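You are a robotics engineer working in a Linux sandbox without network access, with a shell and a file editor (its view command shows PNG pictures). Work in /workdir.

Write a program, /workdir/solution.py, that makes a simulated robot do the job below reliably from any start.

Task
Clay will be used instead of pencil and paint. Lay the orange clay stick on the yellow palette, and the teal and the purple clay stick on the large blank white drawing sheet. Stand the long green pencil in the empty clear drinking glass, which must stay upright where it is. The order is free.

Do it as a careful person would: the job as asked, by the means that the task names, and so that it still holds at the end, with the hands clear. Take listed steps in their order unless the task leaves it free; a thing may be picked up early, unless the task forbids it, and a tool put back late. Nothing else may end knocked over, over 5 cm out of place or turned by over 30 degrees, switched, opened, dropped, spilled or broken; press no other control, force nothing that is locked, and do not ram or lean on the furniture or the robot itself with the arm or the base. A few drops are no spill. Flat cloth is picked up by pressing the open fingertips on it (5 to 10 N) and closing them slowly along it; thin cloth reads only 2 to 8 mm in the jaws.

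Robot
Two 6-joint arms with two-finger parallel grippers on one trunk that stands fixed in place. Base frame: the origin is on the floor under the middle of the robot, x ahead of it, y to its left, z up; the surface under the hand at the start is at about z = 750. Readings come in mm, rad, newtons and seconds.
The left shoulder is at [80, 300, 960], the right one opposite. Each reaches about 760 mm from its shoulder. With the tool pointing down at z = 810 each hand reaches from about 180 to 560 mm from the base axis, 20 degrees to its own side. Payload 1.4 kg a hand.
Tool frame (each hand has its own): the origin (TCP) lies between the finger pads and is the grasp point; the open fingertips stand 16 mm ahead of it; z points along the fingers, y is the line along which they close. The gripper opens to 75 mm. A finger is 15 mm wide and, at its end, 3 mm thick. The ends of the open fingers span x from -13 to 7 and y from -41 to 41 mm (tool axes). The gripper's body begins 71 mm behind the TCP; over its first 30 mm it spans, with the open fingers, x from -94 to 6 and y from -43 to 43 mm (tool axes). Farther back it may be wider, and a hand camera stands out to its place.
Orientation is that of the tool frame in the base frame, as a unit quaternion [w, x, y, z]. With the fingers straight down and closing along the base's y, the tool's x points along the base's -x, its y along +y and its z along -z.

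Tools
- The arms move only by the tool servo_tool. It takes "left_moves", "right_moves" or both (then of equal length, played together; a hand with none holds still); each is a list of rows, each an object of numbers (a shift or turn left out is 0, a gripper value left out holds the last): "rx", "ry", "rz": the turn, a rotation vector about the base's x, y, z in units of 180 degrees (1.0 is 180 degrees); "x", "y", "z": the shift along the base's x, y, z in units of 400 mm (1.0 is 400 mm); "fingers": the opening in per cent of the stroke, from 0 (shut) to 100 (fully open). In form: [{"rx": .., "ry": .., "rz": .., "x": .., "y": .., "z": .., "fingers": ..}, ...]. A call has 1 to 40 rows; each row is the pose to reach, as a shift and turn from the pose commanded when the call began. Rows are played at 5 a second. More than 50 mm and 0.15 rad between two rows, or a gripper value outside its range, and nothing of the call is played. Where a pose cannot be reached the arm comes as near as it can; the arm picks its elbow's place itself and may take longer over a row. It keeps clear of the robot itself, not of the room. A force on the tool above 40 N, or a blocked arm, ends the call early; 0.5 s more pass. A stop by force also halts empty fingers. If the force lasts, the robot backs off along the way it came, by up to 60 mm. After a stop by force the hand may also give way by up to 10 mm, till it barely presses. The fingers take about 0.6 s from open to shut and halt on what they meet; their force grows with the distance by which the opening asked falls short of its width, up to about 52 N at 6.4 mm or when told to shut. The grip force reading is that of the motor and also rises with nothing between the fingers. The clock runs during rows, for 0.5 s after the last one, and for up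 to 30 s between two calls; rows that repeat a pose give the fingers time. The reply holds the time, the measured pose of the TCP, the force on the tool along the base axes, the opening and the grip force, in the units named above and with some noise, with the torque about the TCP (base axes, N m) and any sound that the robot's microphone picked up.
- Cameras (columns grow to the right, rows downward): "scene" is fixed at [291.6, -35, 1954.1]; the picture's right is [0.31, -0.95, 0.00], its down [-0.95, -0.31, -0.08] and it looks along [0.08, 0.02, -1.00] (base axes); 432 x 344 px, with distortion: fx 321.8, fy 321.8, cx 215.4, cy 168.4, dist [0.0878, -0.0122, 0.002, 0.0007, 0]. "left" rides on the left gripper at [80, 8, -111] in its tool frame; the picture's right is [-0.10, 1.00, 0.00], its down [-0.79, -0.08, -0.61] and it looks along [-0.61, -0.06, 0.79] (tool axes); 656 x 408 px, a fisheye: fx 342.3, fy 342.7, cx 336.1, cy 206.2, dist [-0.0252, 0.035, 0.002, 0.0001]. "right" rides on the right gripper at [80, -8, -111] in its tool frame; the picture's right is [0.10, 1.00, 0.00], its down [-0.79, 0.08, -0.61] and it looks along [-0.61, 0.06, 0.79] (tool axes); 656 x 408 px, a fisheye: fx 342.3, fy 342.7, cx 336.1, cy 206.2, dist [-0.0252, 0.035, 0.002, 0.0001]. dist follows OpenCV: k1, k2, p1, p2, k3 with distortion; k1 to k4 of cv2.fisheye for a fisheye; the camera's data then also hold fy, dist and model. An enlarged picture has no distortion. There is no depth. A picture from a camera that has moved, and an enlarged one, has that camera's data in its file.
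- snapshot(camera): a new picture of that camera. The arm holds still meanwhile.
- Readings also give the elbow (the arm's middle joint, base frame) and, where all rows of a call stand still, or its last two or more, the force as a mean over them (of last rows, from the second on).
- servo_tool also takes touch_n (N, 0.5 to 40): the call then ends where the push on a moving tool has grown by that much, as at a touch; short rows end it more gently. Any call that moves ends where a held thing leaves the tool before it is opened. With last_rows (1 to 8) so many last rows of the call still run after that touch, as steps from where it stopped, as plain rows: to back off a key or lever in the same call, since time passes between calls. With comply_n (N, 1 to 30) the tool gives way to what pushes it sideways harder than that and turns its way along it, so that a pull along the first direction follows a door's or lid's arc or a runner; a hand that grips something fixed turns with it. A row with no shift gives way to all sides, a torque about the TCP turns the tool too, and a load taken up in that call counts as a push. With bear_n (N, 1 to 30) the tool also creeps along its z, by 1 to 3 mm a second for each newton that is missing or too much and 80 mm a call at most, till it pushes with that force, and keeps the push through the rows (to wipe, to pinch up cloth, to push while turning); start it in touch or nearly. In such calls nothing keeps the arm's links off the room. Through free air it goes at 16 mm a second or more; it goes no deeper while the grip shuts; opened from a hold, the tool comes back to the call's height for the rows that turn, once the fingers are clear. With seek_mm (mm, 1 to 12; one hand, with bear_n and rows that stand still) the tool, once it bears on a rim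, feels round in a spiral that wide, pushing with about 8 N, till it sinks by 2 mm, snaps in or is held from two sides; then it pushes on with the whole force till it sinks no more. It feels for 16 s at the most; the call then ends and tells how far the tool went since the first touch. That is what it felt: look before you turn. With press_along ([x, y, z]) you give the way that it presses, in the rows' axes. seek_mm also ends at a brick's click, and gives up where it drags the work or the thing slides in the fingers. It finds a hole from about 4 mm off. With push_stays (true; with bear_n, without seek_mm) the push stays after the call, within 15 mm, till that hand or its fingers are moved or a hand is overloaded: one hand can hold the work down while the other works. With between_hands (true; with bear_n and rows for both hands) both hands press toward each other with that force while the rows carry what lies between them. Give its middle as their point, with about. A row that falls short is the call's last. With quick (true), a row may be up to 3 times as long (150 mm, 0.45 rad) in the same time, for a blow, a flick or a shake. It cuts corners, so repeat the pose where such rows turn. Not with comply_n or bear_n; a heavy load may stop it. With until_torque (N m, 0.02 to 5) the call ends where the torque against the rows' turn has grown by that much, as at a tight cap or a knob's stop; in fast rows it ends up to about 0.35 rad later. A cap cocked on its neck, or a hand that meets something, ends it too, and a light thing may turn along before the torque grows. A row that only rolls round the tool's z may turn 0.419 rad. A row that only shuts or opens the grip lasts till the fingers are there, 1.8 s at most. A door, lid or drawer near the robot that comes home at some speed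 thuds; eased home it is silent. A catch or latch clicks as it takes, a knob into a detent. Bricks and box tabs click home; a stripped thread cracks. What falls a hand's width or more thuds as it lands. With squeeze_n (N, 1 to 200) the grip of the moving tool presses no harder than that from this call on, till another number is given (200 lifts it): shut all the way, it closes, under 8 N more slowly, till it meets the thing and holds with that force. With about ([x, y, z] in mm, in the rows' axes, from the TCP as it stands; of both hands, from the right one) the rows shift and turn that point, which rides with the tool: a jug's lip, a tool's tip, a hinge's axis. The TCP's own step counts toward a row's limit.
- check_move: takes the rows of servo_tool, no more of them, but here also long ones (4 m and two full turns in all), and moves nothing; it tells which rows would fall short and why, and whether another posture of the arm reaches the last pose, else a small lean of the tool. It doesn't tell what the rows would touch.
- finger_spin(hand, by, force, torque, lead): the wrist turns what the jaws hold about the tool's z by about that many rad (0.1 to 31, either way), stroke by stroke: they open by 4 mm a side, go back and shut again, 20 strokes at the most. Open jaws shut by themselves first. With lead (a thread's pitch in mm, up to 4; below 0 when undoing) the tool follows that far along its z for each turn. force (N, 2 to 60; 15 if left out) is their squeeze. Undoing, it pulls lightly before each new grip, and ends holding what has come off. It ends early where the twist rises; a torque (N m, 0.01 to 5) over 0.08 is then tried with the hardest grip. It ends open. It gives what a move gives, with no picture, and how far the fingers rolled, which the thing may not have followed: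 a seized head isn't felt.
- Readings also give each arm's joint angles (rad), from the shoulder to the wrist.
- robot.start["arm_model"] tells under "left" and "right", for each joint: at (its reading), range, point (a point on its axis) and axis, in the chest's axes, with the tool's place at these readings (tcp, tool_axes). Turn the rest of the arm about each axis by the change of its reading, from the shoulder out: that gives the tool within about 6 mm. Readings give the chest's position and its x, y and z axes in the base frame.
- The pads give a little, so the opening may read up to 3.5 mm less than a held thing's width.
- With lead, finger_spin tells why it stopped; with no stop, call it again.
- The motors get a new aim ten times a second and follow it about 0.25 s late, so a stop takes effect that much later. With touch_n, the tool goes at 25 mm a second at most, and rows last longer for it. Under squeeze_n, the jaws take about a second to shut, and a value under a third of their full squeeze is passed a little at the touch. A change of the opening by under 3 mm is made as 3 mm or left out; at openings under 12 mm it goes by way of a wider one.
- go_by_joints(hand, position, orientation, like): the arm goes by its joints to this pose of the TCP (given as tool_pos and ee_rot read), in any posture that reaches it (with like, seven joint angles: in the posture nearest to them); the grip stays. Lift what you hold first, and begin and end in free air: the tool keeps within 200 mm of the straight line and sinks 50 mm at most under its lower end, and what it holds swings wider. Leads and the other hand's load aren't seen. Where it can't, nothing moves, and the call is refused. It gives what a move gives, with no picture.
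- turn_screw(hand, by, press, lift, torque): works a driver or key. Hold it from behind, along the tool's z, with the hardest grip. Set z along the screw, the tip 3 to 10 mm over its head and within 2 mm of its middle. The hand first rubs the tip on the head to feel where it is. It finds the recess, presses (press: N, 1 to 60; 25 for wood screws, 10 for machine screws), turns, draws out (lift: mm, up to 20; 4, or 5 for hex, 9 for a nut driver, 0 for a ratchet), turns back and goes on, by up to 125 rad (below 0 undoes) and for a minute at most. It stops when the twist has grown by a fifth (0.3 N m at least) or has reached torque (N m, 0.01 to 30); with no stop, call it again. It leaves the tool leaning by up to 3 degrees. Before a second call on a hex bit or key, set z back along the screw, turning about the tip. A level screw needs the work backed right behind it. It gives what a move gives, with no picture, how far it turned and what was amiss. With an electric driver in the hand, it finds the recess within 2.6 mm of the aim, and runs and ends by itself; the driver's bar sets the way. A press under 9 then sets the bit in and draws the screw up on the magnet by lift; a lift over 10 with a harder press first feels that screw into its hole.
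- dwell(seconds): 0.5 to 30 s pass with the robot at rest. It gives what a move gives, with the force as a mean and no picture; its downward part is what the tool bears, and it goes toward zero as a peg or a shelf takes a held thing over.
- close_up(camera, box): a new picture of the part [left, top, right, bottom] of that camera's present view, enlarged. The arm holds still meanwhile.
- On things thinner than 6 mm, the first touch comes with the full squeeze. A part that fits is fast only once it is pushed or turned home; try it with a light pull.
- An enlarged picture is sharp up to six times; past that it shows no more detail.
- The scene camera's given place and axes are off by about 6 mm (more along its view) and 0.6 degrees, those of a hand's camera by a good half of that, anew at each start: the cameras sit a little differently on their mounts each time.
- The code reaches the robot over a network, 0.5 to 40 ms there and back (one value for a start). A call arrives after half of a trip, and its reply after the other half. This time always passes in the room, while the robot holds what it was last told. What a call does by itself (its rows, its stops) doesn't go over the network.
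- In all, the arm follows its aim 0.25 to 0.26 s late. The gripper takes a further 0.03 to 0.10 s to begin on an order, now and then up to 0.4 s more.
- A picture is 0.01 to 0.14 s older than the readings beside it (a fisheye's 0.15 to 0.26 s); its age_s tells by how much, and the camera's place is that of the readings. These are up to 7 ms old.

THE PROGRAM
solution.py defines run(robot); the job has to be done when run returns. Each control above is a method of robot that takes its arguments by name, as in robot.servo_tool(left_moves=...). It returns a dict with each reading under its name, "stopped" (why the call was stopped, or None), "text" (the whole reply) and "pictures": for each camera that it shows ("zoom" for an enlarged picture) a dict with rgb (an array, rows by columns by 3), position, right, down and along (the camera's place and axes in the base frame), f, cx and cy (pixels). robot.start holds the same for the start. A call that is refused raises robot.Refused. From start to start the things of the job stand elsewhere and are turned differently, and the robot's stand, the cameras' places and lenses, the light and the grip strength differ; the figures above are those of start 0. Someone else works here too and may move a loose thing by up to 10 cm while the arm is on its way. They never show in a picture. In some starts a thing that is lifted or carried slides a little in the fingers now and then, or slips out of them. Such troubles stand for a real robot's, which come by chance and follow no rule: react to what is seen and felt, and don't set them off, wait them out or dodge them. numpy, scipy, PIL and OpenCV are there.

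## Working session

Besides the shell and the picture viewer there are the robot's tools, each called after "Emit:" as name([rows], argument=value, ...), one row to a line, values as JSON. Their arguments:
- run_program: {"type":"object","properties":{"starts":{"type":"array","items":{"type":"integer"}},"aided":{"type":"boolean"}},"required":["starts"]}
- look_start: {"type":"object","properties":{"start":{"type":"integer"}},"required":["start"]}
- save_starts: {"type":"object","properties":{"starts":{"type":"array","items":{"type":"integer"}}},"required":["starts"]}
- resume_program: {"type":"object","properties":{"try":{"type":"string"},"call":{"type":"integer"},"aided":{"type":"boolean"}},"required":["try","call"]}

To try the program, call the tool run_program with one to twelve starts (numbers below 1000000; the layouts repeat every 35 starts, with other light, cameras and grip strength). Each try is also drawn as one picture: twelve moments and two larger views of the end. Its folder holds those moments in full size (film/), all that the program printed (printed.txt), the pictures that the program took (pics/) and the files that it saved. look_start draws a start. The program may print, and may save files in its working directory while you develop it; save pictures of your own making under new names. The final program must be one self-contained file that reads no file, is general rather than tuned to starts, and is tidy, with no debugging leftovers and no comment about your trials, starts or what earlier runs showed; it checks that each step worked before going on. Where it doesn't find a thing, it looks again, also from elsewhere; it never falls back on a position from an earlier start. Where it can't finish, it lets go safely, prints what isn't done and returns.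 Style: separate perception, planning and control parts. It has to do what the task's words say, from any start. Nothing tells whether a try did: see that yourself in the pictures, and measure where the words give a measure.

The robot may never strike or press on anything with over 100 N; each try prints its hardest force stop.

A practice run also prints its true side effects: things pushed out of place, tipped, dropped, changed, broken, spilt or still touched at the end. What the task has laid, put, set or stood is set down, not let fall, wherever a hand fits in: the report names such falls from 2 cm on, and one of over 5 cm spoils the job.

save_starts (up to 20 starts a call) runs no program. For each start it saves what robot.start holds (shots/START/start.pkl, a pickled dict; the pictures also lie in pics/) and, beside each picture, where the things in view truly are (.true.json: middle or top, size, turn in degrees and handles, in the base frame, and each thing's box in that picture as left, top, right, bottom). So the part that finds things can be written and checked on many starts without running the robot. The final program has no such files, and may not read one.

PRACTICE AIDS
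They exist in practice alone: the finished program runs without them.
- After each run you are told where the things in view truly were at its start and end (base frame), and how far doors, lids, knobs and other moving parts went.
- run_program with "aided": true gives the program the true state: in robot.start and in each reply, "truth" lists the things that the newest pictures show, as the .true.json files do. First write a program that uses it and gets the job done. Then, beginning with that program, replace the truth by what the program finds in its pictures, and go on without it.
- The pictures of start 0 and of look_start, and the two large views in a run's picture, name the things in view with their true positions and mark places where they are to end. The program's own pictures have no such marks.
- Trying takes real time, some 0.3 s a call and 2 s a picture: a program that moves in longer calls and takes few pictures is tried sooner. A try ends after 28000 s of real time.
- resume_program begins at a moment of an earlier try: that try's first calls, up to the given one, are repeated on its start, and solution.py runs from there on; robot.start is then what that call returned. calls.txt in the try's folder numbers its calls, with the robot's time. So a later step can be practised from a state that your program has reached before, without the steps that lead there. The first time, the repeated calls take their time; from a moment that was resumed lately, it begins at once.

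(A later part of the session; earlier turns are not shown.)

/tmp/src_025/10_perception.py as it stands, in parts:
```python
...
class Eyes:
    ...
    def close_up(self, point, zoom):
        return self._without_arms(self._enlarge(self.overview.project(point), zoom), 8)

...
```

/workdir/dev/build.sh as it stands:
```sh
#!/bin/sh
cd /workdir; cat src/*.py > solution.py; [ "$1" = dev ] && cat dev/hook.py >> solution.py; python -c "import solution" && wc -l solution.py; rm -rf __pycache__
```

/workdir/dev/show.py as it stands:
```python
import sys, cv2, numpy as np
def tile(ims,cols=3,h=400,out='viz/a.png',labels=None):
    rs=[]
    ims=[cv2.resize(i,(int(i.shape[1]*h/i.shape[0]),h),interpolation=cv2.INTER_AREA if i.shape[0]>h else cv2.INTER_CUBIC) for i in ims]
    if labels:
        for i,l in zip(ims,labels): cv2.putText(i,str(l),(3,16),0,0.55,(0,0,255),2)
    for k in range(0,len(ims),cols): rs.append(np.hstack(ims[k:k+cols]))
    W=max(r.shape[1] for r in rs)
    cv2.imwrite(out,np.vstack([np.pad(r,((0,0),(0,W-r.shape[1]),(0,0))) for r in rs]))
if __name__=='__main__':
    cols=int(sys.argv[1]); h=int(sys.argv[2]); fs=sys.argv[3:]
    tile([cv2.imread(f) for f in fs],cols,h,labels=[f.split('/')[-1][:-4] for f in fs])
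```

Emit:
run_program(starts=[811557,95599,351555,496106,814292,60008,75339,98482,820534,249685,104681,493813])

```text
start 811557: the program ran to its end; ended at 208 s after 200 calls; force stops 0; side effects: none; picture: runs/025_start811557/film.png
truly, at the start (base frame, mm): clay stick middle [439.0, -241.0, 755.0]; paint palette middle [330.0, -350.0, 756.0], turned -57.0 degrees; clay stick middle [552.0, -14.0, 755.0]; drawing sheet middle [374.0, 64.0, 750.0], its own corners [[550.0, 112.0, 750.0], [388.0, 245.0, 750.0], [199.0, 16.0, 750.0], [361.0, -117.0, 750.0]], 100% lying open; clay stick middle [481.0, 240.0, 755.0]; pencil middle [431.0, -131.0, 753.0], turned -140.0 degrees; water glass middle [547.0, -247.0, 816.0], turned 154.0 degrees; water jug middle [554.0, -440.0, 815.0], turned 175.0 degrees; mobile phone middle [269.0, -189.0, 754.0], turned 142.0 degrees; phone power button middle [238.0, -209.0, 754.0], slid to -0.0 (shut 0.0, open 1.0); phone volume button middle [215.0, -190.0, 754.0], slid to -0.0 (shut 0.0, open 1.0); paint box middle [665.0, -304.0, 758.0], turned 47.0 degrees; modelling clay box middle [681.0, 195.0, 760.0], turned 140.0 degrees; clay tray middle [682.0, 195.0, 754.0], slid to -0.0 (shut 0.0, open 150.0); clay box flap middle [743.0, 144.0, 759.0], turned to 0.0 degrees (shut 0.0, open 170.0); art brush middle [767.0, -329.0, 755.0], turned 47.0 degrees
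truly, at the end (base frame, mm): clay stick middle [327.0, -354.0, 767.0]; paint palette middle [335.0, -350.0, 756.0], turned -57.0 degrees; clay stick middle [369.0, 55.0, 755.0]; drawing sheet middle [371.0, 61.0, 750.0], its own corners [[546.0, 110.0, 750.0], [383.0, 243.0, 750.0], [195.0, 13.0, 750.0], [358.0, -120.0, 750.0]], 100% lying open; clay stick middle [418.0, 116.0, 755.0]; pencil middle [538.0, -234.0, 847.0], turned -56.0 degrees; water glass middle [547.0, -247.0, 816.0], turned 154.0 degrees; phone volume button middle [215.0, -190.0, 754.0], slid to -0.0 (shut 0.0, open 1.0); mobile phone middle [269.0, -189.0, 754.0], turned 142.0 degrees; water jug middle [554.0, -440.0, 815.0], turned 175.0 degrees
truly, parts that move: phone power button slides from 0 (shut) to 1 (open) mm: -0 at the start, -0 to -0 on the way, -0 at the end; phone volume button slides from 0 (shut) to 1 (open) mm: -0 at the start, -0 to -0 on the way, -0 at the end; clay tray slides from 0 (shut) to 150 (open) mm: -0 at the start, -0 to -0 on the way, -0 at the end; clay box flap turns from 0 (shut) to 170 (open) degrees: 0 at the start, 0 to 0 on the way, 0 at the end

start 95599: the program ran to its end; ended at 643 s after 428 calls; force stops 0; side effects: none; picture: runs/025_start95599/film.png
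truly, at the start (base frame, mm): clay stick middle [474.0, -205.0, 755.0]; paint palette middle [298.0, -343.0, 756.0], turned -177.0 degrees; clay stick middle [587.0, 21.0, 755.0]; drawing sheet middle [410.0, 99.0, 750.0], its own corners [[585.0, 147.0, 750.0], [423.0, 281.0, 750.0], [234.0, 52.0, 750.0], [396.0, -82.0, 750.0]], 100% lying open; clay stick middle [516.0, 276.0, 755.0]; pencil middle [470.0, -142.0, 753.0], turned -46.0 degrees; water glass middle [591.0, -105.0, 816.0], turned 176.0 degrees; mobile phone middle [305.0, -153.0, 754.0], turned 142.0 degrees; phone power button middle [273.0, -174.0, 754.0], slid to -0.0 (shut 0.0, open 1.0); water jug middle [589.0, -405.0, 815.0], turned 175.0 degrees; phone volume button middle [250.0, -155.0, 754.0], slid to -0.0 (shut 0.0, open 1.0); paint box middle [700.0, -269.0, 758.0], turned 47.0 degrees; modelling clay box middle [717.0, 231.0, 760.0], turned 140.0 degrees; clay tray middle [717.0, 230.0, 754.0], slid to -0.0 (shut 0.0, open 150.0); pale paper sheet middle [757.0, 141.0, 750.0], its own corners [[935.0, 105.0, 750.0], [850.0, 297.0, 750.0], [579.0, 176.0, 750.0], [664.0, -16.0, 750.0]], 100% lying open; clay box flap middle [778.0, 180.0, 759.0], turned to 0.0 degrees (shut 0.0, open 170.0)
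truly, at the end (base frame, mm): clay stick middle [320.0, -383.0, 767.0]; paint palette middle [298.0, -343.0, 756.0], turned -177.0 degrees; clay stick middle [402.0, 82.0, 755.0]; drawing sheet middle [415.0, 102.0, 750.0], its own corners [[590.0, 153.0, 750.0], [425.0, 283.0, 750.0], [241.0, 51.0, 750.0], [405.0, -80.0, 750.0]], 100% lying open; clay stick middle [451.0, 137.0, 755.0]; pencil middle [603.0, -94.0, 847.0], turned -126.0 degrees; water glass middle [591.0, -105.0, 816.0], turned 176.0 degrees; mobile phone middle [305.0, -153.0, 754.0], turned 142.0 degrees
truly, parts that move: phone power button slides from 0 (shut) to 1 (open) mm: -0 at the start, -0 to -0 on the way, -0 at the end; phone volume button slides from 0 (shut) to 1 (open) mm: -0 at the start, -0 to -0 on the way, -0 at the end; clay tray slides from 0 (shut) to 150 (open) mm: -0 at the start, -0 to -0 on the way, -0 at the end; clay box flap turns from 0 (shut) to 170 (open) degrees: 0 at the start, 0 to 0 on the way, 0 at the end
Looking again: things round the orange clay stick are not where they were.
Looking again: things round the orange clay stick are not where they were.
Looking again: things round the orange clay stick are not where they were.
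Looking again: things round the orange clay stick are not where they were.
Looking again: things round the orange clay stick are not where they were.
Looking again: things round the orange clay stick are not where they were.
Looking again: things round the orange clay stick are not where they were.
Looking again: things round the orange clay stick are not where they were.
Looking again: things round the orange clay stick are not where they were.

start 351555: the program ran to its end; ended at 232 s after 212 calls; force stops 0; side effects: none; picture: runs/025_start351555/film.png
truly, at the start (base frame, mm): clay stick middle [474.0, -205.0, 755.0]; paint palette middle [301.0, -334.0, 756.0], turned -120.0 degrees; clay stick middle [587.0, 21.0, 755.0]; drawing sheet middle [410.0, 99.0, 750.0], its own corners [[585.0, 147.0, 750.0], [423.0, 281.0, 750.0], [234.0, 52.0, 750.0], [396.0, -82.0, 750.0]], 100% lying open; clay stick middle [516.0, 276.0, 755.0]; pencil middle [476.0, -45.0, 753.0], turned -140.0 degrees; water glass middle [600.0, -185.0, 816.0], turned 89.0 degrees; mobile phone middle [305.0, -153.0, 754.0], turned 142.0 degrees; water jug middle [589.0, -405.0, 815.0], turned 175.0 degrees; phone power button middle [273.0, -174.0, 754.0], slid to -0.0 (shut 0.0, open 1.0); phone volume button middle [250.0, -155.0, 754.0], slid to -0.0 (shut 0.0, open 1.0); paint box middle [700.0, -269.0, 758.0], turned 47.0 degrees; modelling clay box middle [717.0, 231.0, 760.0], turned 140.0 degrees; clay tray middle [717.0, 230.0, 754.0], slid to -0.0 (shut 0.0, open 150.0); pale paper sheet middle [757.0, 141.0, 750.0], its own corners [[935.0, 105.0, 750.0], [850.0, 297.0, 750.0], [579.0, 176.0, 750.0], [664.0, -16.0, 750.0]], 100% lying open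; clay box flap middle [778.0, 180.0, 759.0], turned to 0.0 degrees (shut 0.0, open 170.0)
truly, at the end (base frame, mm): clay stick middle [278.0, -320.0, 767.0]; paint palette middle [299.0, -334.0, 756.0], turned -121.0 degrees; clay stick middle [430.0, 119.0, 755.0]; drawing sheet middle [403.0, 88.0, 750.0], its own corners [[578.0, 139.0, 750.0], [413.0, 269.0, 750.0], [229.0, 36.0, 750.0], [394.0, -94.0, 750.0]], 100% lying open; clay stick middle [373.0, 52.0, 755.0]; pencil middle [585.0, -178.0, 848.0], turned 166.0 degrees; water glass middle [600.0, -185.0, 816.0], turned 88.0 degrees; phone volume button middle [250.0, -155.0, 754.0], slid to -0.0 (shut 0.0, open 1.0); mobile phone middle [305.0, -153.0, 754.0], turned 142.0 degrees; water jug middle [589.0, -405.0, 815.0], turned 175.0 degrees
truly, parts that move: phone power button slides from 0 (shut) to 1 (open) mm: -0 at the start, -0 to -0 on the way, -0 at the end; phone volume button slides from 0 (shut) to 1 (open) mm: -0 at the start, -0 to -0 on the way, -0 at the end; clay tray slides from 0 (shut) to 150 (open) mm: -0 at the start, -0 to -0 on the way, -0 at the end; clay box flap turns from 0 (shut) to 170 (open) degrees: 0 at the start, 0 to 0 on the way, 0 at the end

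start 496106: the program ran to its end; ended at 220 s after 201 calls; force stops 0; side effects: none; picture: runs/025_start496106/film.png
truly, at the start (base frame, mm): clay stick middle [474.0, -205.0, 755.0]; paint palette middle [306.0, -350.0, 756.0], turned 131.0 degrees; clay stick middle [587.0, 21.0, 755.0]; drawing sheet middle [410.0, 99.0, 750.0], its own corners [[585.0, 147.0, 750.0], [423.0, 281.0, 750.0], [234.0, 52.0, 750.0], [396.0, -82.0, 750.0]], 100% lying open; clay stick middle [516.0, 276.0, 755.0]; pencil middle [465.0, -54.0, 753.0], turned 56.0 degrees; water glass middle [581.0, -93.0, 816.0], turned -83.0 degrees; mobile phone middle [305.0, -153.0, 754.0], turned 142.0 degrees; phone power button middle [273.0, -174.0, 754.0], slid to -0.0 (shut 0.0, open 1.0); water jug middle [589.0, -405.0, 815.0], turned 175.0 degrees; phone volume button middle [250.0, -155.0, 754.0], slid to -0.0 (shut 0.0, open 1.0); paint box middle [700.0, -269.0, 758.0], turned 47.0 degrees; modelling clay box middle [717.0, 231.0, 760.0], turned 140.0 degrees; clay tray middle [717.0, 230.0, 754.0], slid to -0.0 (shut 0.0, open 150.0); pale paper sheet middle [757.0, 141.0, 750.0], its own corners [[935.0, 105.0, 750.0], [850.0, 297.0, 750.0], [579.0, 176.0, 750.0], [664.0, -16.0, 750.0]], 100% lying open; clay box flap middle [778.0, 180.0, 759.0], turned to 0.0 degrees (shut 0.0, open 170.0)
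truly, at the end (base frame, mm): clay stick middle [305.0, -357.0, 767.0]; paint palette middle [306.0, -350.0, 756.0], turned 131.0 degrees; clay stick middle [412.0, 89.0, 755.0]; drawing sheet middle [411.0, 88.0, 750.0], its own corners [[583.0, 148.0, 750.0], [411.0, 269.0, 750.0], [240.0, 27.0, 750.0], [411.0, -94.0, 750.0]], 100% lying open; clay stick middle [450.0, 154.0, 755.0]; pencil middle [583.0, -110.0, 847.0], turned 100.0 degrees; water glass middle [581.0, -93.0, 816.0], turned -83.0 degrees; phone volume button middle [250.0, -155.0, 754.0], slid to -0.0 (shut 0.0, open 1.0); mobile phone middle [305.0, -153.0, 754.0], turned 142.0 degrees; water jug middle [589.0, -405.0, 815.0], turned 175.0 degrees
truly, parts that move: phone power button slides from 0 (shut) to 1 (open) mm: -0 at the start, -0 to -0 on the way, -0 at the end; phone volume button slides from 0 (shut) to 1 (open) mm: -0 at the start, -0 to -0 on the way, -0 at the end; clay tray slides from 0 (shut) to 150 (open) mm: -0 at the start, -0 to -0 on the way, -0 at the end; clay box flap turns from 0 (shut) to 170 (open) degrees: 0 at the start, 0 to 0 on the way, 0 at the end

start 814292: the program ran to its end; ended at 237 s after 231 calls; force stops 0; side effects: none; picture: runs/025_start814292/film.png
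truly, at the start (base frame, mm): clay stick middle [509.0, -170.0, 755.0]; paint palette middle [308.0, -333.0, 756.0], turned -62.0 degrees; clay stick middle [622.0, 57.0, 755.0]; drawing sheet middle [445.0, 135.0, 750.0], its own corners [[621.0, 182.0, 750.0], [459.0, 316.0, 750.0], [270.0, 87.0, 750.0], [431.0, -47.0, 750.0]], 100% lying open; clay stick middle [552.0, 311.0, 755.0]; pencil middle [518.0, -47.0, 753.0], turned -170.0 degrees; water glass middle [604.0, -140.0, 816.0], turned 7.0 degrees; phone power button middle [309.0, -138.0, 754.0], slid to -0.0 (shut 0.0, open 1.0); mobile phone middle [340.0, -118.0, 754.0], turned 142.0 degrees; water jug middle [624.0, -370.0, 815.0], turned 175.0 degrees; phone volume button middle [285.0, -120.0, 754.0], slid to -0.0 (shut 0.0, open 1.0); paint box middle [736.0, -234.0, 758.0], turned 47.0 degrees; modelling clay box middle [752.0, 266.0, 760.0], turned 140.0 degrees; pale paper sheet middle [792.0, 176.0, 750.0], its own corners [[971.0, 140.0, 750.0], [885.0, 332.0, 750.0], [614.0, 212.0, 750.0], [699.0, 20.0, 750.0]], 100% lying open; clay box flap middle [813.0, 215.0, 759.0], turned to 0.0 degrees (shut 0.0, open 170.0)
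truly, at the end (base frame, mm): clay stick middle [296.0, -325.0, 767.0]; paint palette middle [308.0, -333.0, 756.0], turned -62.0 degrees; clay stick middle [414.0, 94.0, 755.0]; drawing sheet middle [439.0, 129.0, 750.0], its own corners [[614.0, 180.0, 750.0], [450.0, 311.0, 750.0], [264.0, 79.0, 750.0], [428.0, -52.0, 750.0]], 100% lying open; clay stick middle [486.0, 183.0, 755.0]; pencil middle [596.0, -151.0, 847.0], turned -131.0 degrees; water glass middle [604.0, -140.0, 816.0], turned 7.0 degrees; mobile phone middle [340.0, -118.0, 754.0], turned 142.0 degrees
truly, parts that move: phone power button slides from 0 (shut) to 1 (open) mm: -0 at the start, -0 to -0 on the way, -0 at the end; phone volume button slides from 0 (shut) to 1 (open) mm: -0 at the start, -0 to -0 on the way, -0 at the end; clay box flap turns from 0 (shut) to 170 (open) degrees: 0 at the start, 0 to 0 on the way, 0 at the end; clay tray slides from 0 (shut) to 150 (open) mm: -0 at the start, -0 to -0 on the way, -0 at the end

start 60008: the program ran to its end; ended at 224 s after 208 calls; force stops 0; side effects: none; picture: runs/025_start60008/film.png
truly, at the start (base frame, mm): clay stick middle [474.0, -205.0, 755.0]; paint palette middle [304.0, -345.0, 756.0], turned 1.0 degrees; clay stick middle [587.0, 21.0, 755.0]; drawing sheet middle [410.0, 99.0, 750.0], its own corners [[585.0, 147.0, 750.0], [423.0, 281.0, 750.0], [234.0, 52.0, 750.0], [396.0, -82.0, 750.0]], 100% lying open; clay stick middle [516.0, 276.0, 755.0]; pencil middle [518.0, -202.0, 753.0], turned 143.0 degrees; water glass middle [547.0, -128.0, 816.0], turned 26.0 degrees; mobile phone middle [305.0, -153.0, 754.0], turned 142.0 degrees; water jug middle [589.0, -405.0, 815.0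], turned 175.0 degrees; phone power button middle [273.0, -174.0, 754.0], slid to -0.0 (shut 0.0, open 1.0); phone volume button middle [250.0, -155.0, 754.0], slid to -0.0 (shut 0.0, open 1.0); paint box middle [700.0, -269.0, 758.0], turned 47.0 degrees; modelling clay box middle [717.0, 231.0, 760.0], turned 140.0 degrees; clay tray middle [717.0, 230.0, 754.0], slid to -0.0 (shut 0.0, open 150.0); pale paper sheet middle [757.0, 141.0, 750.0], its own corners [[935.0, 105.0, 750.0], [850.0, 297.0, 750.0], [579.0, 176.0, 750.0], [664.0, -16.0, 750.0]], 100% lying open; clay box flap middle [778.0, 180.0, 759.0], turned to 0.0 degrees (shut 0.0, open 170.0)
truly, at the end (base frame, mm): clay stick middle [292.0, -352.0, 767.0]; paint palette middle [303.0, -345.0, 756.0], turned 1.0 degrees; clay stick middle [396.0, 76.0, 755.0]; drawing sheet middle [403.0, 91.0, 750.0], its own corners [[576.0, 148.0, 750.0], [407.0, 273.0, 750.0], [231.0, 33.0, 750.0], [400.0, -91.0, 750.0]], 100% lying open; clay stick middle [440.0, 145.0, 755.0]; pencil middle [563.0, -121.0, 848.0], turned 31.0 degrees; water glass middle [547.0, -128.0, 816.0], turned 26.0 degrees; phone volume button middle [250.0, -155.0, 754.0], slid to -0.0 (shut 0.0, open 1.0); mobile phone middle [305.0, -153.0, 754.0], turned 142.0 degrees; water jug middle [589.0, -405.0, 815.0], turned 175.0 degrees
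truly, parts that move: phone power button slides from 0 (shut) to 1 (open) mm: -0 at the start, -0 to -0 on the way, -0 at the end; phone volume button slides from 0 (shut) to 1 (open) mm: -0 at the start, -0 to -0 on the way, -0 at the end; clay tray slides from 0 (shut) to 150 (open) mm: -0 at the start, -0 to -0 on the way, -0 at the end; clay box flap turns from 0 (shut) to 170 (open) degrees: 0 at the start, 0 to 0 on the way, 0 at the end

start 75339: the program ran to its end; ended at 248 s after 217 calls; force stops 0; side effects: none; picture: runs/025_start75339/film.png
truly, at the start (base frame, mm): clay stick middle [474.0, -276.0, 755.0]; paint palette middle [278.0, -407.0, 756.0], turned -135.0 degrees; clay stick middle [587.0, -50.0, 755.0]; drawing sheet middle [410.0, 29.0, 750.0], its own corners [[585.0, 76.0, 750.0], [423.0, 210.0, 750.0], [234.0, -19.0, 750.0], [396.0, -153.0, 750.0]], 100% lying open; clay stick middle [516.0, 205.0, 755.0]; pencil middle [452.0, -136.0, 753.0], turned -134.0 degrees; water glass middle [584.0, -156.0, 816.0], turned -42.0 degrees; mobile phone middle [305.0, -224.0, 754.0], turned 142.0 degrees; phone power button middle [273.0, -244.0, 754.0], slid to -0.0 (shut 0.0, open 1.0); phone volume button middle [250.0, -226.0, 754.0], slid to -0.0 (shut 0.0, open 1.0); water jug middle [589.0, -476.0, 815.0], turned 175.0 degrees; paint box middle [700.0, -340.0, 758.0], turned 47.0 degrees; modelling clay box middle [717.0, 160.0, 760.0], turned 140.0 degrees; art brush middle [803.0, -364.0, 755.0], turned 47.0 degrees; clay box flap middle [778.0, 109.0, 759.0], turned to 0.0 degrees (shut 0.0, open 170.0); pale paper sheet middle [757.0, 70.0, 750.0], its own corners [[935.0, 34.0, 750.0], [850.0,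 226.0, 750.0], [579.0, 106.0, 750.0], [664.0, -86.0, 750.0]], 100% lying open
truly, at the end (base frame, mm): clay stick middle [306.0, -400.0, 767.0]; paint palette middle [278.0, -407.0, 756.0], turned -135.0 degrees; clay stick middle [407.0, 22.0, 755.0]; drawing sheet middle [405.0, 17.0, 750.0], its own corners [[576.0, 78.0, 750.0], [405.0, 199.0, 750.0], [233.0, -43.0, 750.0], [405.0, -165.0, 750.0]], 100% lying open; clay stick middle [456.0, 83.0, 755.0]; pencil middle [580.0, -169.0, 847.0], turned -114.0 degrees; water glass middle [584.0, -156.0, 816.0], turned -42.0 degrees; phone volume button middle [250.0, -226.0, 754.0], slid to -0.0 (shut 0.0, open 1.0); mobile phone middle [305.0, -224.0, 754.0], turned 142.0 degrees; water jug middle [589.0, -476.0, 815.0], turned 175.0 degrees
truly, parts that move: phone power button slides from 0 (shut) to 1 (open) mm: -0 at the start, -0 to -0 on the way, -0 at the end; phone volume button slides from 0 (shut) to 1 (open) mm: -0 at the start, -0 to -0 on the way, -0 at the end; clay box flap turns from 0 (shut) to 170 (open) degrees: 0 at the start, 0 to 0 on the way, 0 at the end; clay tray slides from 0 (shut) to 150 (open) mm: -0 at the start, -0 to -0 on the way, -0 at the end

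start 98482: the program ran to its end; ended at 239 s after 215 calls; force stops 0; side effects: none; picture: runs/025_start98482/film.png
truly, at the start (base frame, mm): clay stick middle [474.0, -205.0, 755.0]; paint palette middle [314.0, -339.0, 756.0], turned -105.0 degrees; clay stick middle [587.0, 21.0, 755.0]; drawing sheet middle [410.0, 99.0, 750.0], its own corners [[585.0, 147.0, 750.0], [423.0, 281.0, 750.0], [234.0, 52.0, 750.0], [396.0, -82.0, 750.0]], 100% lying open; clay stick middle [516.0, 276.0, 755.0]; pencil middle [500.0, -70.0, 753.0], turned 4.0 degrees; water glass middle [566.0, -213.0, 816.0], turned -120.0 degrees; mobile phone middle [305.0, -153.0, 754.0], turned 142.0 degrees; water jug middle [589.0, -405.0, 815.0], turned 175.0 degrees; phone power button middle [273.0, -174.0, 754.0], slid to -0.0 (shut 0.0, open 1.0); phone volume button middle [250.0, -155.0, 754.0], slid to -0.0 (shut 0.0, open 1.0); paint box middle [700.0, -269.0, 758.0], turned 47.0 degrees; modelling clay box middle [717.0, 231.0, 760.0], turned 140.0 degrees; clay tray middle [717.0, 230.0, 754.0], slid to -0.0 (shut 0.0, open 150.0); pale paper sheet middle [757.0, 141.0, 750.0], its own corners [[935.0, 105.0, 750.0], [850.0, 297.0, 750.0], [579.0, 176.0, 750.0], [664.0, -16.0, 750.0]], 100% lying open; clay box flap middle [778.0, 180.0, 759.0], turned to 0.0 degrees (shut 0.0, open 170.0)
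truly, at the end (base frame, mm): clay stick middle [299.0, -333.0, 767.0]; paint palette middle [314.0, -339.0, 756.0], turned -105.0 degrees; clay stick middle [423.0, 111.0, 755.0]; drawing sheet middle [418.0, 99.0, 750.0], its own corners [[593.0, 149.0, 750.0], [429.0, 280.0, 750.0], [243.0, 49.0, 750.0], [407.0, -83.0, 750.0]], 100% lying open; clay stick middle [468.0, 154.0, 755.0]; pencil middle [581.0, -203.0, 848.0], turned -146.0 degrees; water glass middle [566.0, -213.0, 816.0], turned -120.0 degrees; phone volume button middle [250.0, -155.0, 754.0], slid to -0.0 (shut 0.0, open 1.0); mobile phone middle [305.0, -153.0, 754.0], turned 142.0 degrees; water jug middle [589.0, -405.0, 815.0], turned 175.0 degrees
truly, parts that move: phone power button slides from 0 (shut) to 1 (open) mm: -0 at the start, -0 to -0 on the way, -0 at the end; phone volume button slides from 0 (shut) to 1 (open) mm: -0 at the start, -0 to -0 on the way, -0 at the end; clay tray slides from 0 (shut) to 150 (open) mm: -0 at the start, -0 to -0 on the way, -0 at the end; clay box flap turns from 0 (shut) to 170 (open) degrees: 0 at the start, 0 to 0 on the way, 0 at the end

start 820534: the program ran to its end; ended at 255 s after 232 calls; force stops 0; side effects: none; picture: runs/025_start820534/film.png
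truly, at the start (base frame, mm): clay stick middle [439.0, -241.0, 755.0]; paint palette middle [337.0, -355.0, 756.0], turned 45.0 degrees; clay stick middle [552.0, -14.0, 755.0]; drawing sheet middle [374.0, 64.0, 750.0], its own corners [[550.0, 112.0, 750.0], [388.0, 245.0, 750.0], [199.0, 16.0, 750.0], [361.0, -117.0, 750.0]], 100% lying open; clay stick middle [481.0, 240.0, 755.0]; pencil middle [408.0, -101.0, 753.0], turned 42.0 degrees; water glass middle [477.0, -153.0, 816.0], turned 163.0 degrees; water jug middle [554.0, -440.0, 815.0], turned 175.0 degrees; mobile phone middle [269.0, -189.0, 754.0], turned 142.0 degrees; phone power button middle [238.0, -209.0, 754.0], slid to -0.0 (shut 0.0, open 1.0); phone volume button middle [215.0, -190.0, 754.0], slid to -0.0 (shut 0.0, open 1.0); paint box middle [665.0, -304.0, 758.0], turned 47.0 degrees; modelling clay box middle [681.0, 195.0, 760.0], turned 140.0 degrees; clay tray middle [682.0, 195.0, 754.0], slid to -0.0 (shut 0.0, open 150.0); art brush middle [767.0, -329.0, 755.0], turned 47.0 degrees; clay box flap middle [743.0, 144.0, 759.0], turned to 0.0 degrees (shut 0.0, open 170.0)
truly, at the end (base frame, mm): clay stick middle [360.0, -378.0, 767.0]; paint palette middle [337.0, -355.0, 756.0], turned 45.0 degrees; clay stick middle [379.0, 67.0, 755.0]; drawing sheet middle [373.0, 62.0, 750.0], its own corners [[548.0, 111.0, 750.0], [384.0, 243.0, 750.0], [198.0, 12.0, 750.0], [361.0, -120.0, 750.0]], 100% lying open; clay stick middle [413.0, 121.0, 755.0]; pencil middle [488.0, -140.0, 848.0], turned -129.0 degrees; water glass middle [477.0, -153.0, 816.0], turned 163.0 degrees; mobile phone middle [269.0, -189.0, 754.0], turned 142.0 degrees
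truly, parts that move: phone power button slides from 0 (shut) to 1 (open) mm: -0 at the start, -0 to -0 on the way, -0 at the end; phone volume button slides from 0 (shut) to 1 (open) mm: -0 at the start, -0 to -0 on the way, -0 at the end; clay tray slides from 0 (shut) to 150 (open) mm: -0 at the start, -0 to -0 on the way, -0 at the end; clay box flap turns from 0 (shut) to 170 (open) degrees: 0 at the start, 0 to 0 on the way, 0 at the end

start 249685: the program ran to its end; ended at 287 s after 225 calls; force stops 0; side effects: green pencil is still touched; picture: runs/025_start249685/film.png
truly, at the start (base frame, mm): clay stick middle [439.0, -241.0, 755.0]; paint palette middle [337.0, -355.0, 756.0], turned 45.0 degrees; clay stick middle [552.0, -14.0, 755.0]; drawing sheet middle [374.0, 64.0, 750.0], its own corners [[550.0, 112.0, 750.0], [388.0, 245.0, 750.0], [199.0, 16.0, 750.0], [361.0, -117.0, 750.0]], 100% lying open; clay stick middle [481.0, 240.0, 755.0]; pencil middle [408.0, -104.0, 753.0], turned -136.0 degrees; water glass middle [527.0, -213.0, 816.0], turned 172.0 degrees; mobile phone middle [269.0, -189.0, 754.0], turned 142.0 degrees; water jug middle [554.0, -440.0, 815.0], turned 175.0 degrees; phone power button middle [238.0, -209.0, 754.0], slid to -0.0 (shut 0.0, open 1.0); phone volume button middle [215.0, -190.0, 754.0], slid to -0.0 (shut 0.0, open 1.0); paint box middle [665.0, -304.0, 758.0], turned 47.0 degrees; modelling clay box middle [681.0, 195.0, 760.0], turned 140.0 degrees; clay tray middle [682.0, 195.0, 754.0], slid to -0.0 (shut 0.0, open 150.0); clay box flap middle [743.0, 144.0, 759.0], turned to 0.0 degrees (shut 0.0, open 170.0); art brush middle [767.0, -329.0, 755.0], turned 47.0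 degrees
truly, at the end (base frame, mm): clay stick middle [345.0, -382.0, 767.0]; paint palette middle [337.0, -355.0, 756.0], turned 45.0 degrees; clay stick middle [363.0, 36.0, 755.0]; drawing sheet middle [371.0, 59.0, 750.0], its own corners [[545.0, 111.0, 750.0], [380.0, 240.0, 750.0], [197.0, 6.0, 750.0], [363.0, -123.0, 750.0]], 100% lying open; clay stick middle [412.0, 117.0, 755.0]; pencil middle [162.0, -55.0, 901.0], turned -116.0 degrees; water glass middle [527.0, -213.0, 816.0], turned 172.0 degrees; mobile phone middle [269.0, -189.0, 754.0], turned 142.0 degrees
truly, parts that move: phone power button slides from 0 (shut) to 1 (open) mm: -0 at the start, -0 to -0 on the way, -0 at the end; phone volume button slides from 0 (shut) to 1 (open) mm: -0 at the start, -0 to -0 on the way, -0 at the end; clay tray slides from 0 (shut) to 150 (open) mm: -0 at the start, -0 to -0 on the way, -0 at the end; clay box flap turns from 0 (shut) to 170 (open) degrees: 0 at the start, 0 to 0 on the way, 0 at the end
Looking again: the load has left the fingers.

start 104681: the program ran to its end; ended at 293 s after 275 calls; force stops 0; side effects: none; picture: runs/025_start104681/film.png
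truly, at the start (base frame, mm): clay stick middle [439.0, -241.0, 755.0]; paint palette middle [295.0, -391.0, 756.0], turned 114.0 degrees; clay stick middle [552.0, -14.0, 755.0]; drawing sheet middle [374.0, 64.0, 750.0], its own corners [[550.0, 112.0, 750.0], [388.0, 245.0, 750.0], [199.0, 16.0, 750.0], [361.0, -117.0, 750.0]], 100% lying open; clay stick middle [481.0, 240.0, 755.0]; pencil middle [446.0, -87.0, 753.0], turned 39.0 degrees; water glass middle [492.0, -161.0, 816.0], turned 32.0 degrees; water jug middle [554.0, -440.0, 815.0], turned 175.0 degrees; mobile phone middle [269.0, -189.0, 754.0], turned 142.0 degrees; phone power button middle [238.0, -209.0, 754.0], slid to -0.0 (shut 0.0, open 1.0); phone volume button middle [215.0, -190.0, 754.0], slid to -0.0 (shut 0.0, open 1.0); paint box middle [665.0, -304.0, 758.0], turned 47.0 degrees; modelling clay box middle [681.0, 195.0, 760.0], turned 140.0 degrees; clay tray middle [682.0, 195.0, 754.0], slid to -0.0 (shut 0.0, open 150.0); clay box flap middle [743.0, 144.0, 759.0], turned to 0.0 degrees (shut 0.0, open 170.0); pale paper sheet middle [722.0, 105.0, 750.0], its own corners [[900.0, 70.0, 750.0], [815.0, 262.0, 750.0], [543.0, 141.0, 750.0], [629.0, -51.0, 750.0]], 100% lying open
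truly, at the end (base frame, mm): clay stick middle [289.0, -396.0, 767.0]; paint palette middle [295.0, -391.0, 756.0], turned 114.0 degrees; clay stick middle [382.0, 67.0, 755.0]; drawing sheet middle [381.0, 67.0, 750.0], its own corners [[557.0, 114.0, 750.0], [396.0, 248.0, 750.0], [205.0, 20.0, 750.0], [366.0, -114.0, 750.0]], 100% lying open; clay stick middle [427.0, 135.0, 755.0]; pencil middle [506.0, -152.0, 847.0], turned -164.0 degrees; water glass middle [492.0, -161.0, 816.0], turned 32.0 degrees; phone power button middle [238.0, -209.0, 754.0], slid to -0.0 (shut 0.0, open 1.0); phone volume button middle [215.0, -190.0, 754.0], slid to -0.0 (shut 0.0, open 1.0); mobile phone middle [269.0, -189.0, 754.0], turned 142.0 degrees; water jug middle [554.0, -440.0, 815.0], turned 175.0 degrees
truly, parts that move: phone power button slides from 0 (shut) to 1 (open) mm: -0 at the start, -0 to -0 on the way, -0 at the end; phone volume button slides from 0 (shut) to 1 (open) mm: -0 at the start, -0 to -0 on the way, -0 at the end; clay tray slides from 0 (shut) to 150 (open) mm: -0 at the start, -0 to -0 on the way, -0 at the end; clay box flap turns from 0 (shut) to 170 (open) degrees: 0 at the start, 0 to 0 on the way, 0 at the end
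Looking again: there is no clear way.

start 493813: the program ran to its end; ended at 232 s after 208 calls; force stops 0; side effects: none; picture: runs/025_start493813/film.png
truly, at the start (base frame, mm): clay stick middle [474.0, -205.0, 755.0]; paint palette middle [307.0, -310.0, 756.0], turned -127.0 degrees; clay stick middle [587.0, 21.0, 755.0]; drawing sheet middle [410.0, 99.0, 750.0], its own corners [[585.0, 147.0, 750.0], [423.0, 281.0, 750.0], [234.0, 52.0, 750.0], [396.0, -82.0, 750.0]], 100% lying open; clay stick middle [516.0, 276.0, 755.0]; pencil middle [494.0, -68.0, 753.0], turned 76.0 degrees; water glass middle [556.0, -196.0, 816.0], turned -35.0 degrees; water jug middle [589.0, -405.0, 815.0], turned 175.0 degrees; mobile phone middle [305.0, -153.0, 754.0], turned 142.0 degrees; phone power button middle [273.0, -174.0, 754.0], slid to -0.0 (shut 0.0, open 1.0); phone volume button middle [250.0, -155.0, 754.0], slid to -0.0 (shut 0.0, open 1.0); paint box middle [700.0, -269.0, 758.0], turned 47.0 degrees; modelling clay box middle [717.0, 231.0, 760.0], turned 140.0 degrees; pale paper sheet middle [757.0, 141.0, 750.0], its own corners [[935.0, 105.0, 750.0], [850.0, 297.0, 750.0], [579.0, 176.0, 750.0], [664.0, -16.0, 750.0]], 100% lying open; clay box flap middle [778.0, 180.0, 759.0], turned to 0.0 degrees (shut 0.0, open 170.0); art brush middle [803.0, -293.0, 755.0], turned 47.0 degrees
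truly, at the end (base frame, mm): clay stick middle [296.0, -290.0, 767.0]; paint palette middle [307.0, -310.0, 756.0], turned -127.0 degrees; clay stick middle [422.0, 117.0, 755.0]; drawing sheet middle [414.0, 109.0, 750.0], its own corners [[590.0, 153.0, 750.0], [431.0, 290.0, 750.0], [238.0, 65.0, 750.0], [397.0, -72.0, 750.0]], 100% lying open; clay stick middle [464.0, 169.0, 755.0]; pencil middle [542.0, -196.0, 847.0], turned -178.0 degrees; water glass middle [556.0, -196.0, 816.0], turned -35.0 degrees; phone volume button middle [250.0, -155.0, 754.0], slid to -0.0 (shut 0.0, open 1.0); mobile phone middle [305.0, -153.0, 754.0], turned 142.0 degrees; water jug middle [589.0, -405.0, 815.0], turned 175.0 degrees
truly, parts that move: phone power button slides from 0 (shut) to 1 (open) mm: -0 at the start, -0 to -0 on the way, -0 at the end; phone volume button slides from 0 (shut) to 1 (open) mm: -0 at the start, -0 to -0 on the way, -0 at the end; clay box flap turns from 0 (shut) to 170 (open) degrees: 0 at the start, 0 to 0 on the way, 0 at the end; clay tray slides from 0 (shut) to 150 (open) mm: -0 at the start, -0 to -0 on the way, -0 at the end
```

```bash
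cd /workdir; tail -52 runs/025_start249685/calls.txt | awk '{printf "%s@%s:%s ",$1,$2,substr($4,1,4)}'; echo; ls runs/025_start249685/pics | grep png | tail -42 | sed 's/.png//' | tr '\n' ' '; echo; sed -n '/^def shows_pencil_in/,/^def is_free/p;/^class Scene/,/^class Eyes/p' src/10_perception.py
```

```text
174@192.7:serv 175@193.4:serv 176@193.4:snap 177@194.6:serv 178@195.4:serv 179@196.1:serv 180@196.8:serv 181@197.6:serv 182@198.3:serv 183@199.0:serv 184@199.7:serv 185@200.4:serv 186@201.1:serv 187@201.1:snap 188@204.2:serv 189@204.9:serv 190@206.6:serv 191@208.6:dwel 192@209.9:serv 193@212.2:serv 194@212.2:clos 195@212.2:clos 196@212.3:clos 197@212.3:clos 198@212.3:clos 199@221.0:serv 200@221.0:snap 201@225.9:serv 202@230.4:serv 203@230.4:snap 204@238.7:serv 205@238.7:snap 206@243.5:serv 207@250.2:serv 208@250.2:snap 209@253.5:serv 210@253.5:snap 211@257.2:serv 212@262.2:serv 213@262.2:snap 214@267.2:serv 215@267.2:snap 216@271.5:serv 217@279.3:serv 218@279.3:snap 219@283.0:serv 220@286.4:serv 221@286.4:clos 222@286.5:clos 223@286.5:clos 224@286.5:clos 225@286.6:clos 
133_zoom 134_zoom 135_zoom 138_right 139_zoom 142_right 153_right 163_right 164_zoom 176_zoom 177_zoom 178_zoom 179_zoom 180_zoom 185_right 188_zoom 189_zoom 190_zoom 191_zoom 192_zoom 196_right 197_zoom 201_right 213_right 221_zoom 222_zoom 223_zoom 224_zoom 225_zoom 228_left 231_left 234_left 237_right 240_right 243_right 246_left 249_right 253_zoom 254_zoom 255_zoom 256_zoom 257_zoom 
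def shows_pencil_in(picture, glass):
    """Whether a hand's camera sees green where a pencil that stands in the glass would be."""
    room = glass.with_pencil.rim_points()
    region = picture.outline(np.vstack([room, glass.rim_points() - glass.height * UP])) > picture.hidden
    return (colour_mask(cv2.blur(picture.rgb, (3, 3)), "upright green") & region).sum() > 150


def is_free(view, stick, colour):
class Scene:
    """What is known of the table. Bars go by their colour; things that were not found are left out."""
    bars: dict = field(default_factory=dict)
    areas: dict = field(default_factory=dict)
    glass: Vessel = None
    jugs: tuple = ()
    clutter: Area = None
    pencil_stands: bool = False

    @classmethod
    def read(cls, table, rims, camera, earlier):
        """From top views at the heights of the bars and of the glass's rim.

        From above, a standing pencil may show end-on or as long as a lying one; so what is known of it counts too.
        """
        glass, bars = find_glass(rims), {colour: find_bar(table, colour) for colour in GOALS}
        known = glass or earlier.glass
        stands = earlier.pencil_stands and (not bars["green"] or bool(known) and pencil_stands_in(rims, known))
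        if stands:
            del bars["green"]
        scene = cls({colour: bar for colour, bar in bars.items() if bar}, {}, glass,
                    find_jugs(table, camera), find_clutter(table), stands)
        score, sheet = find_sheet(table, table, replace(scene, areas=earlier.areas).likely_sheet(table))
        return scene.with_areas(palette=find_palette(table), sheet=sheet if score > CLEAR_EDGES else None)

    @classmethod
    def glimpse(cls, picture, point):
        """The bars, the palette and the glass, as far as a hand's camera shows them round that point."""
        table, rims = (TopView.around(point * LEVEL + z * UP, 280, 1.25, picture) for z in (BAR_LEVEL, RIM_LEVEL))
        bars = {colour: find_bar(table, colour, 0.4) for colour in GOALS}
        scene = cls({colour: bar for colour, bar in bars.items() if bar}, {}, find_glass(rims))
        return scene.with_areas(palette=find_palette(table))

    def with_areas(self, **areas):
        return replace(self, areas={**self.areas, **{name: area for name, area in areas.items() if area}})

    def likely_sheet(self, table):
        if self.has("sheet"):
            return self.areas["sheet"].middle
        return widest_blank(table, np.mean(self.landmarks() if self.bars else WORKSPACE, 0))

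    @property
    def complete(self):
        return self.has("glass", "palette") and len(self.bars) + self.pencil_stands == len(GOALS)

    def filled_in(self, earlier, sightings):
        """With the goals and vessels of an earlier look, and bars seen by a hand, where none were found."""
        return replace(self, bars={**sightings, **self.bars}, areas={**earlier.areas, **self.areas},
                       glass=self.glass or earlier.glass, jugs=self.jugs or earlier.jugs)

    def agrees_with(self, other):
        """Whether the glass, and the bars that both scenes know of, are at the same places."""
        pairs = [(bar.points(), other.bars[colour].facing(bar.axis).points())
                 for colour, bar in self.bars.items() if colour in other.bars]
        pairs += [(self.glass.foot, other.glass.foot)] if self.glass and other.glass else []
        return self.has("glass") == other.has("glass") and all(np.max(norm(a - b)) < 6 for a, b in pairs)

    def covers(self, points):
        """Which of the points lie on or close to a thing of the job."""
        gaps = [bar.distance(points) - 25 for bar in self.bars.values()]
        gaps += [-area.margin(points) - 10 for area in self.areas.values()]
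        gaps += [vessel.distance(points) - 50 for vessel in self.vessels()]
        return np.min([np.ones(len(points)), *gaps], 0) < 0

    def landmarks(self):
        points = [bar.centre for bar in self.bars.values()] + [area.middle for area in self.areas.values()]
        return np.reshape(points + ([self.glass.foot] if self.glass else []), (-1, 3))

    def vessels(self):
        """The tall things, the glass with room for a pencil that leans out of it."""
        if not self.glass:
            return self.jugs
        return [*self.jugs, self.glass] + ([self.glass.with_pencil] if self.pencil_stands else [])

    def has(self, *names):
        return {*names} <= {*self.bars, *self.areas, *(["glass"] if self.glass else [])}

    def is_done(self, colour):
        if colour == "green":
            return self.pencil_stands and self.has("glass")
        if not self.has(colour, GOALS[colour]):
            return False
        return self.areas[GOALS[colour]].margin(self.bars[colour].points()).min() > STICK_SIZE[1] / 2 + 4

    def gap_to_others(self, points, colour):
        """The level distance from the other bars and from low clutter."""
        gaps = [bar.distance(points) for other, bar in self.bars.items() if other != colour]
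        return np.min([-self.clutter.margin(points), *gaps], 0)

    def shifted(self, shift):
        return Scene({colour: bar.shifted(shift) for colour, bar in self.bars.items()},
                     {name: area.shifted(shift) for name, area in self.areas.items()},
                     self.glass and self.glass.shifted(shift), [jug.shifted(shift) for jug in self.jugs],
                     self.clutter.shifted(shift), self.pencil_stands)


class Eyes:
```

View /workdir/runs/025_start249685/film.png

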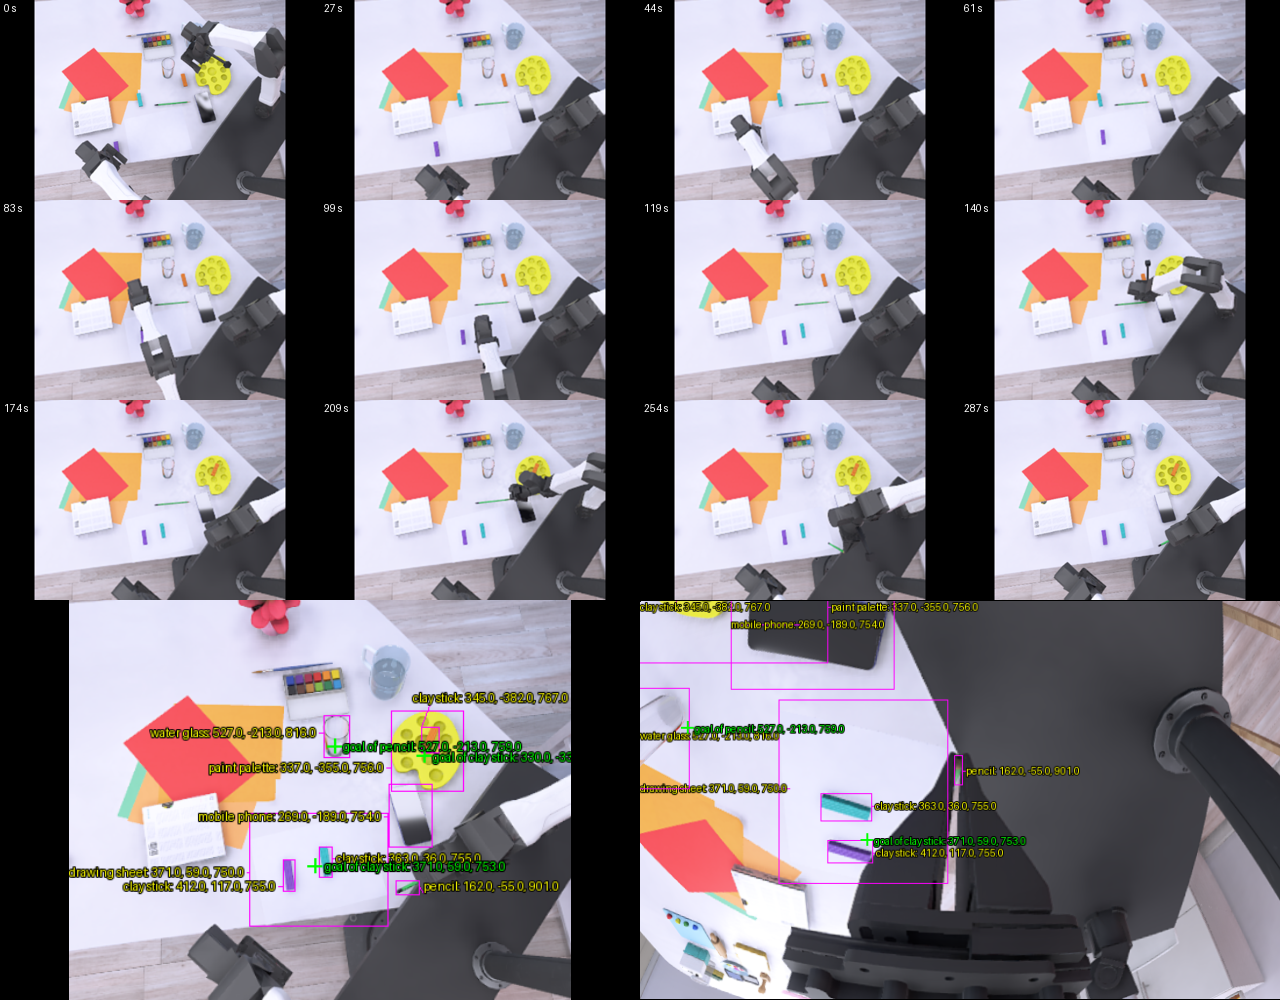

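```bash
cd /workdir; cat > solution.py <<'E'
def run(robot):
    def say(r): print({k:r[k] for k in ('t','right_tool_pos','right_finger_gap','right_gripper_force','right_wrist_force')})
    say(robot.start)
    robot.snapshot(camera='right')
    for i in range(3): say(robot.dwell(seconds=1.0))
    robot.close_up(camera='right',box=[230,60,450,200])
    say(robot.servo_tool(right_moves=[{'z':0.05},{'z':0.1}]))
    say(robot.servo_tool(right_moves=[{'fingers':0.0}],squeeze_n=20))
    robot.close_up(camera='right',box=[230,60,450,200])
E
```

```text
(no output)
```

Emit:
resume_program(try="025_start249685", call=190)

```text
start 249685: the program ran to its end; ended at 213 s after 8 calls; force stops 0; side effects: green pencil is still touched; picture: runs/026_start249685/film.png
truly, at the start (base frame, mm): clay stick middle [439.0, -241.0, 755.0]; paint palette middle [337.0, -355.0, 756.0], turned 45.0 degrees; clay stick middle [552.0, -14.0, 755.0]; drawing sheet middle [374.0, 64.0, 750.0], its own corners [[550.0, 112.0, 750.0], [388.0, 245.0, 750.0], [199.0, 16.0, 750.0], [361.0, -117.0, 750.0]], 100% lying open; clay stick middle [481.0, 240.0, 755.0]; pencil middle [408.0, -104.0, 753.0], turned -136.0 degrees; water glass middle [527.0, -213.0, 816.0], turned 172.0 degrees; mobile phone middle [269.0, -189.0, 754.0], turned 142.0 degrees; water jug middle [554.0, -440.0, 815.0], turned 175.0 degrees; phone power button middle [238.0, -209.0, 754.0], slid to -0.0 (shut 0.0, open 1.0); phone volume button middle [215.0, -190.0, 754.0], slid to -0.0 (shut 0.0, open 1.0); paint box middle [665.0, -304.0, 758.0], turned 47.0 degrees; modelling clay box middle [681.0, 195.0, 760.0], turned 140.0 degrees; clay tray middle [682.0, 195.0, 754.0],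 slid to -0.0 (shut 0.0, open 150.0); clay box flap middle [743.0, 144.0, 759.0], turned to 0.0 degrees (shut 0.0, open 170.0); art brush middle [767.0, -329.0, 755.0], turned 47.0 degrees
truly, at the end (base frame, mm): clay stick middle [345.0, -382.0, 767.0]; paint palette middle [337.0, -355.0, 756.0], turned 45.0 degrees; clay stick middle [363.0, 36.0, 755.0]; drawing sheet middle [371.0, 59.0, 750.0], its own corners [[545.0, 111.0, 750.0], [380.0, 240.0, 750.0], [197.0, 6.0, 750.0], [363.0, -123.0, 750.0]], 100% lying open; clay stick middle [412.0, 117.0, 755.0]; pencil middle [407.0, -109.0, 821.0], turned -136.0 degrees; water glass middle [527.0, -213.0, 816.0], turned 172.0 degrees; mobile phone middle [269.0, -189.0, 754.0], turned 142.0 degrees; phone power button middle [238.0, -209.0, 754.0], slid to -0.0 (shut 0.0, open 1.0); phone volume button middle [215.0, -190.0, 754.0], slid to -0.0 (shut 0.0, open 1.0); water jug middle [554.0, -440.0, 815.0], turned 175.0 degrees; paint box middle [665.0, -304.0, 758.0], turned 47.0 degrees; paper sheet middle [739.0, 9.0, 751.0], its own corners [[920.0, 23.0, 750.0], [786.0, 185.0, 751.0], [559.0, -5.0, 758.0], [692.0, -167.0, 750.0]], 100% lying open
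truly, parts that move: phone power button slides from 0 (shut) to 1 (open) mm: -0 at the start, -0 to -0 on the way, -0 at the end; phone volume button slides from 0 (shut) to 1 (open) mm: -0 at the start, -0 to -0 on the way, -0 at the end; clay tray slides from 0 (shut) to 150 (open) mm: -0 at the start, -0 to -0 on the way, -0 at the end; clay box flap turns from 0 (shut) to 170 (open) degrees: 0 at the start, 0 to 0 on the way, 0 at the end
{'t': 206.6, 'right_tool_pos': [342.5, -177.5, 790.4], 'right_finger_gap': 2.5, 'right_gripper_force': 20.8, 'right_wrist_force': [0.4, 0.1, -2.8]}
{'t': 208.2, 'right_tool_pos': [342.7, -177.4, 790.5], 'right_finger_gap': 2.5, 'right_gripper_force': 20.7, 'right_wrist_force': [-0.9, 0.0, -2.7]}
{'t': 209.7, 'right_tool_pos': [342.8, -177.4, 790.6], 'right_finger_gap': 2.5, 'right_gripper_force': 20.7, 'right_wrist_force': [-0.8, 0.0, -3.2]}
{'t': 211.2, 'right_tool_pos': [342.9, -177.4, 790.7], 'right_finger_gap': 2.5, 'right_gripper_force': 20.8, 'right_wrist_force': [-1.1, -0.2, -2.8]}
{'t': 212.1, 'right_tool_pos': [343.0, -176.6, 829.9], 'right_finger_gap': 2.5, 'right_gripper_force': 20.8, 'right_wrist_force': [-0.2, -0.4, -5.2]}
{'t': 212.8, 'right_tool_pos': [342.9, -176.7, 829.8], 'right_finger_gap': 2.5, 'right_gripper_force': 20.2, 'right_wrist_force': [0.1, -0.4, -2.7]}
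```

```bash
cd /workdir && dev/build.sh && d=$(ls -d runs/026*) && ls $d/pics | grep png | tail -4 && python - <<'E'
import sys,glob; sys.path.insert(0,'dev')
import cv2
from show import tile
a=[f'runs/025_start249685/pics/{a}.png' for a in ['201_right','213_right','246_left','249_right']]+sorted(glob.glob('runs/026*/pics/*.png'))[-3:]
tile([cv2.imread(f) for f in a],4,240,labels=[f.split('/')[-1] for f in a])
E
```

```text
1854 solution.py
218_right.png
223_zoom.png
226_zoom.png
```

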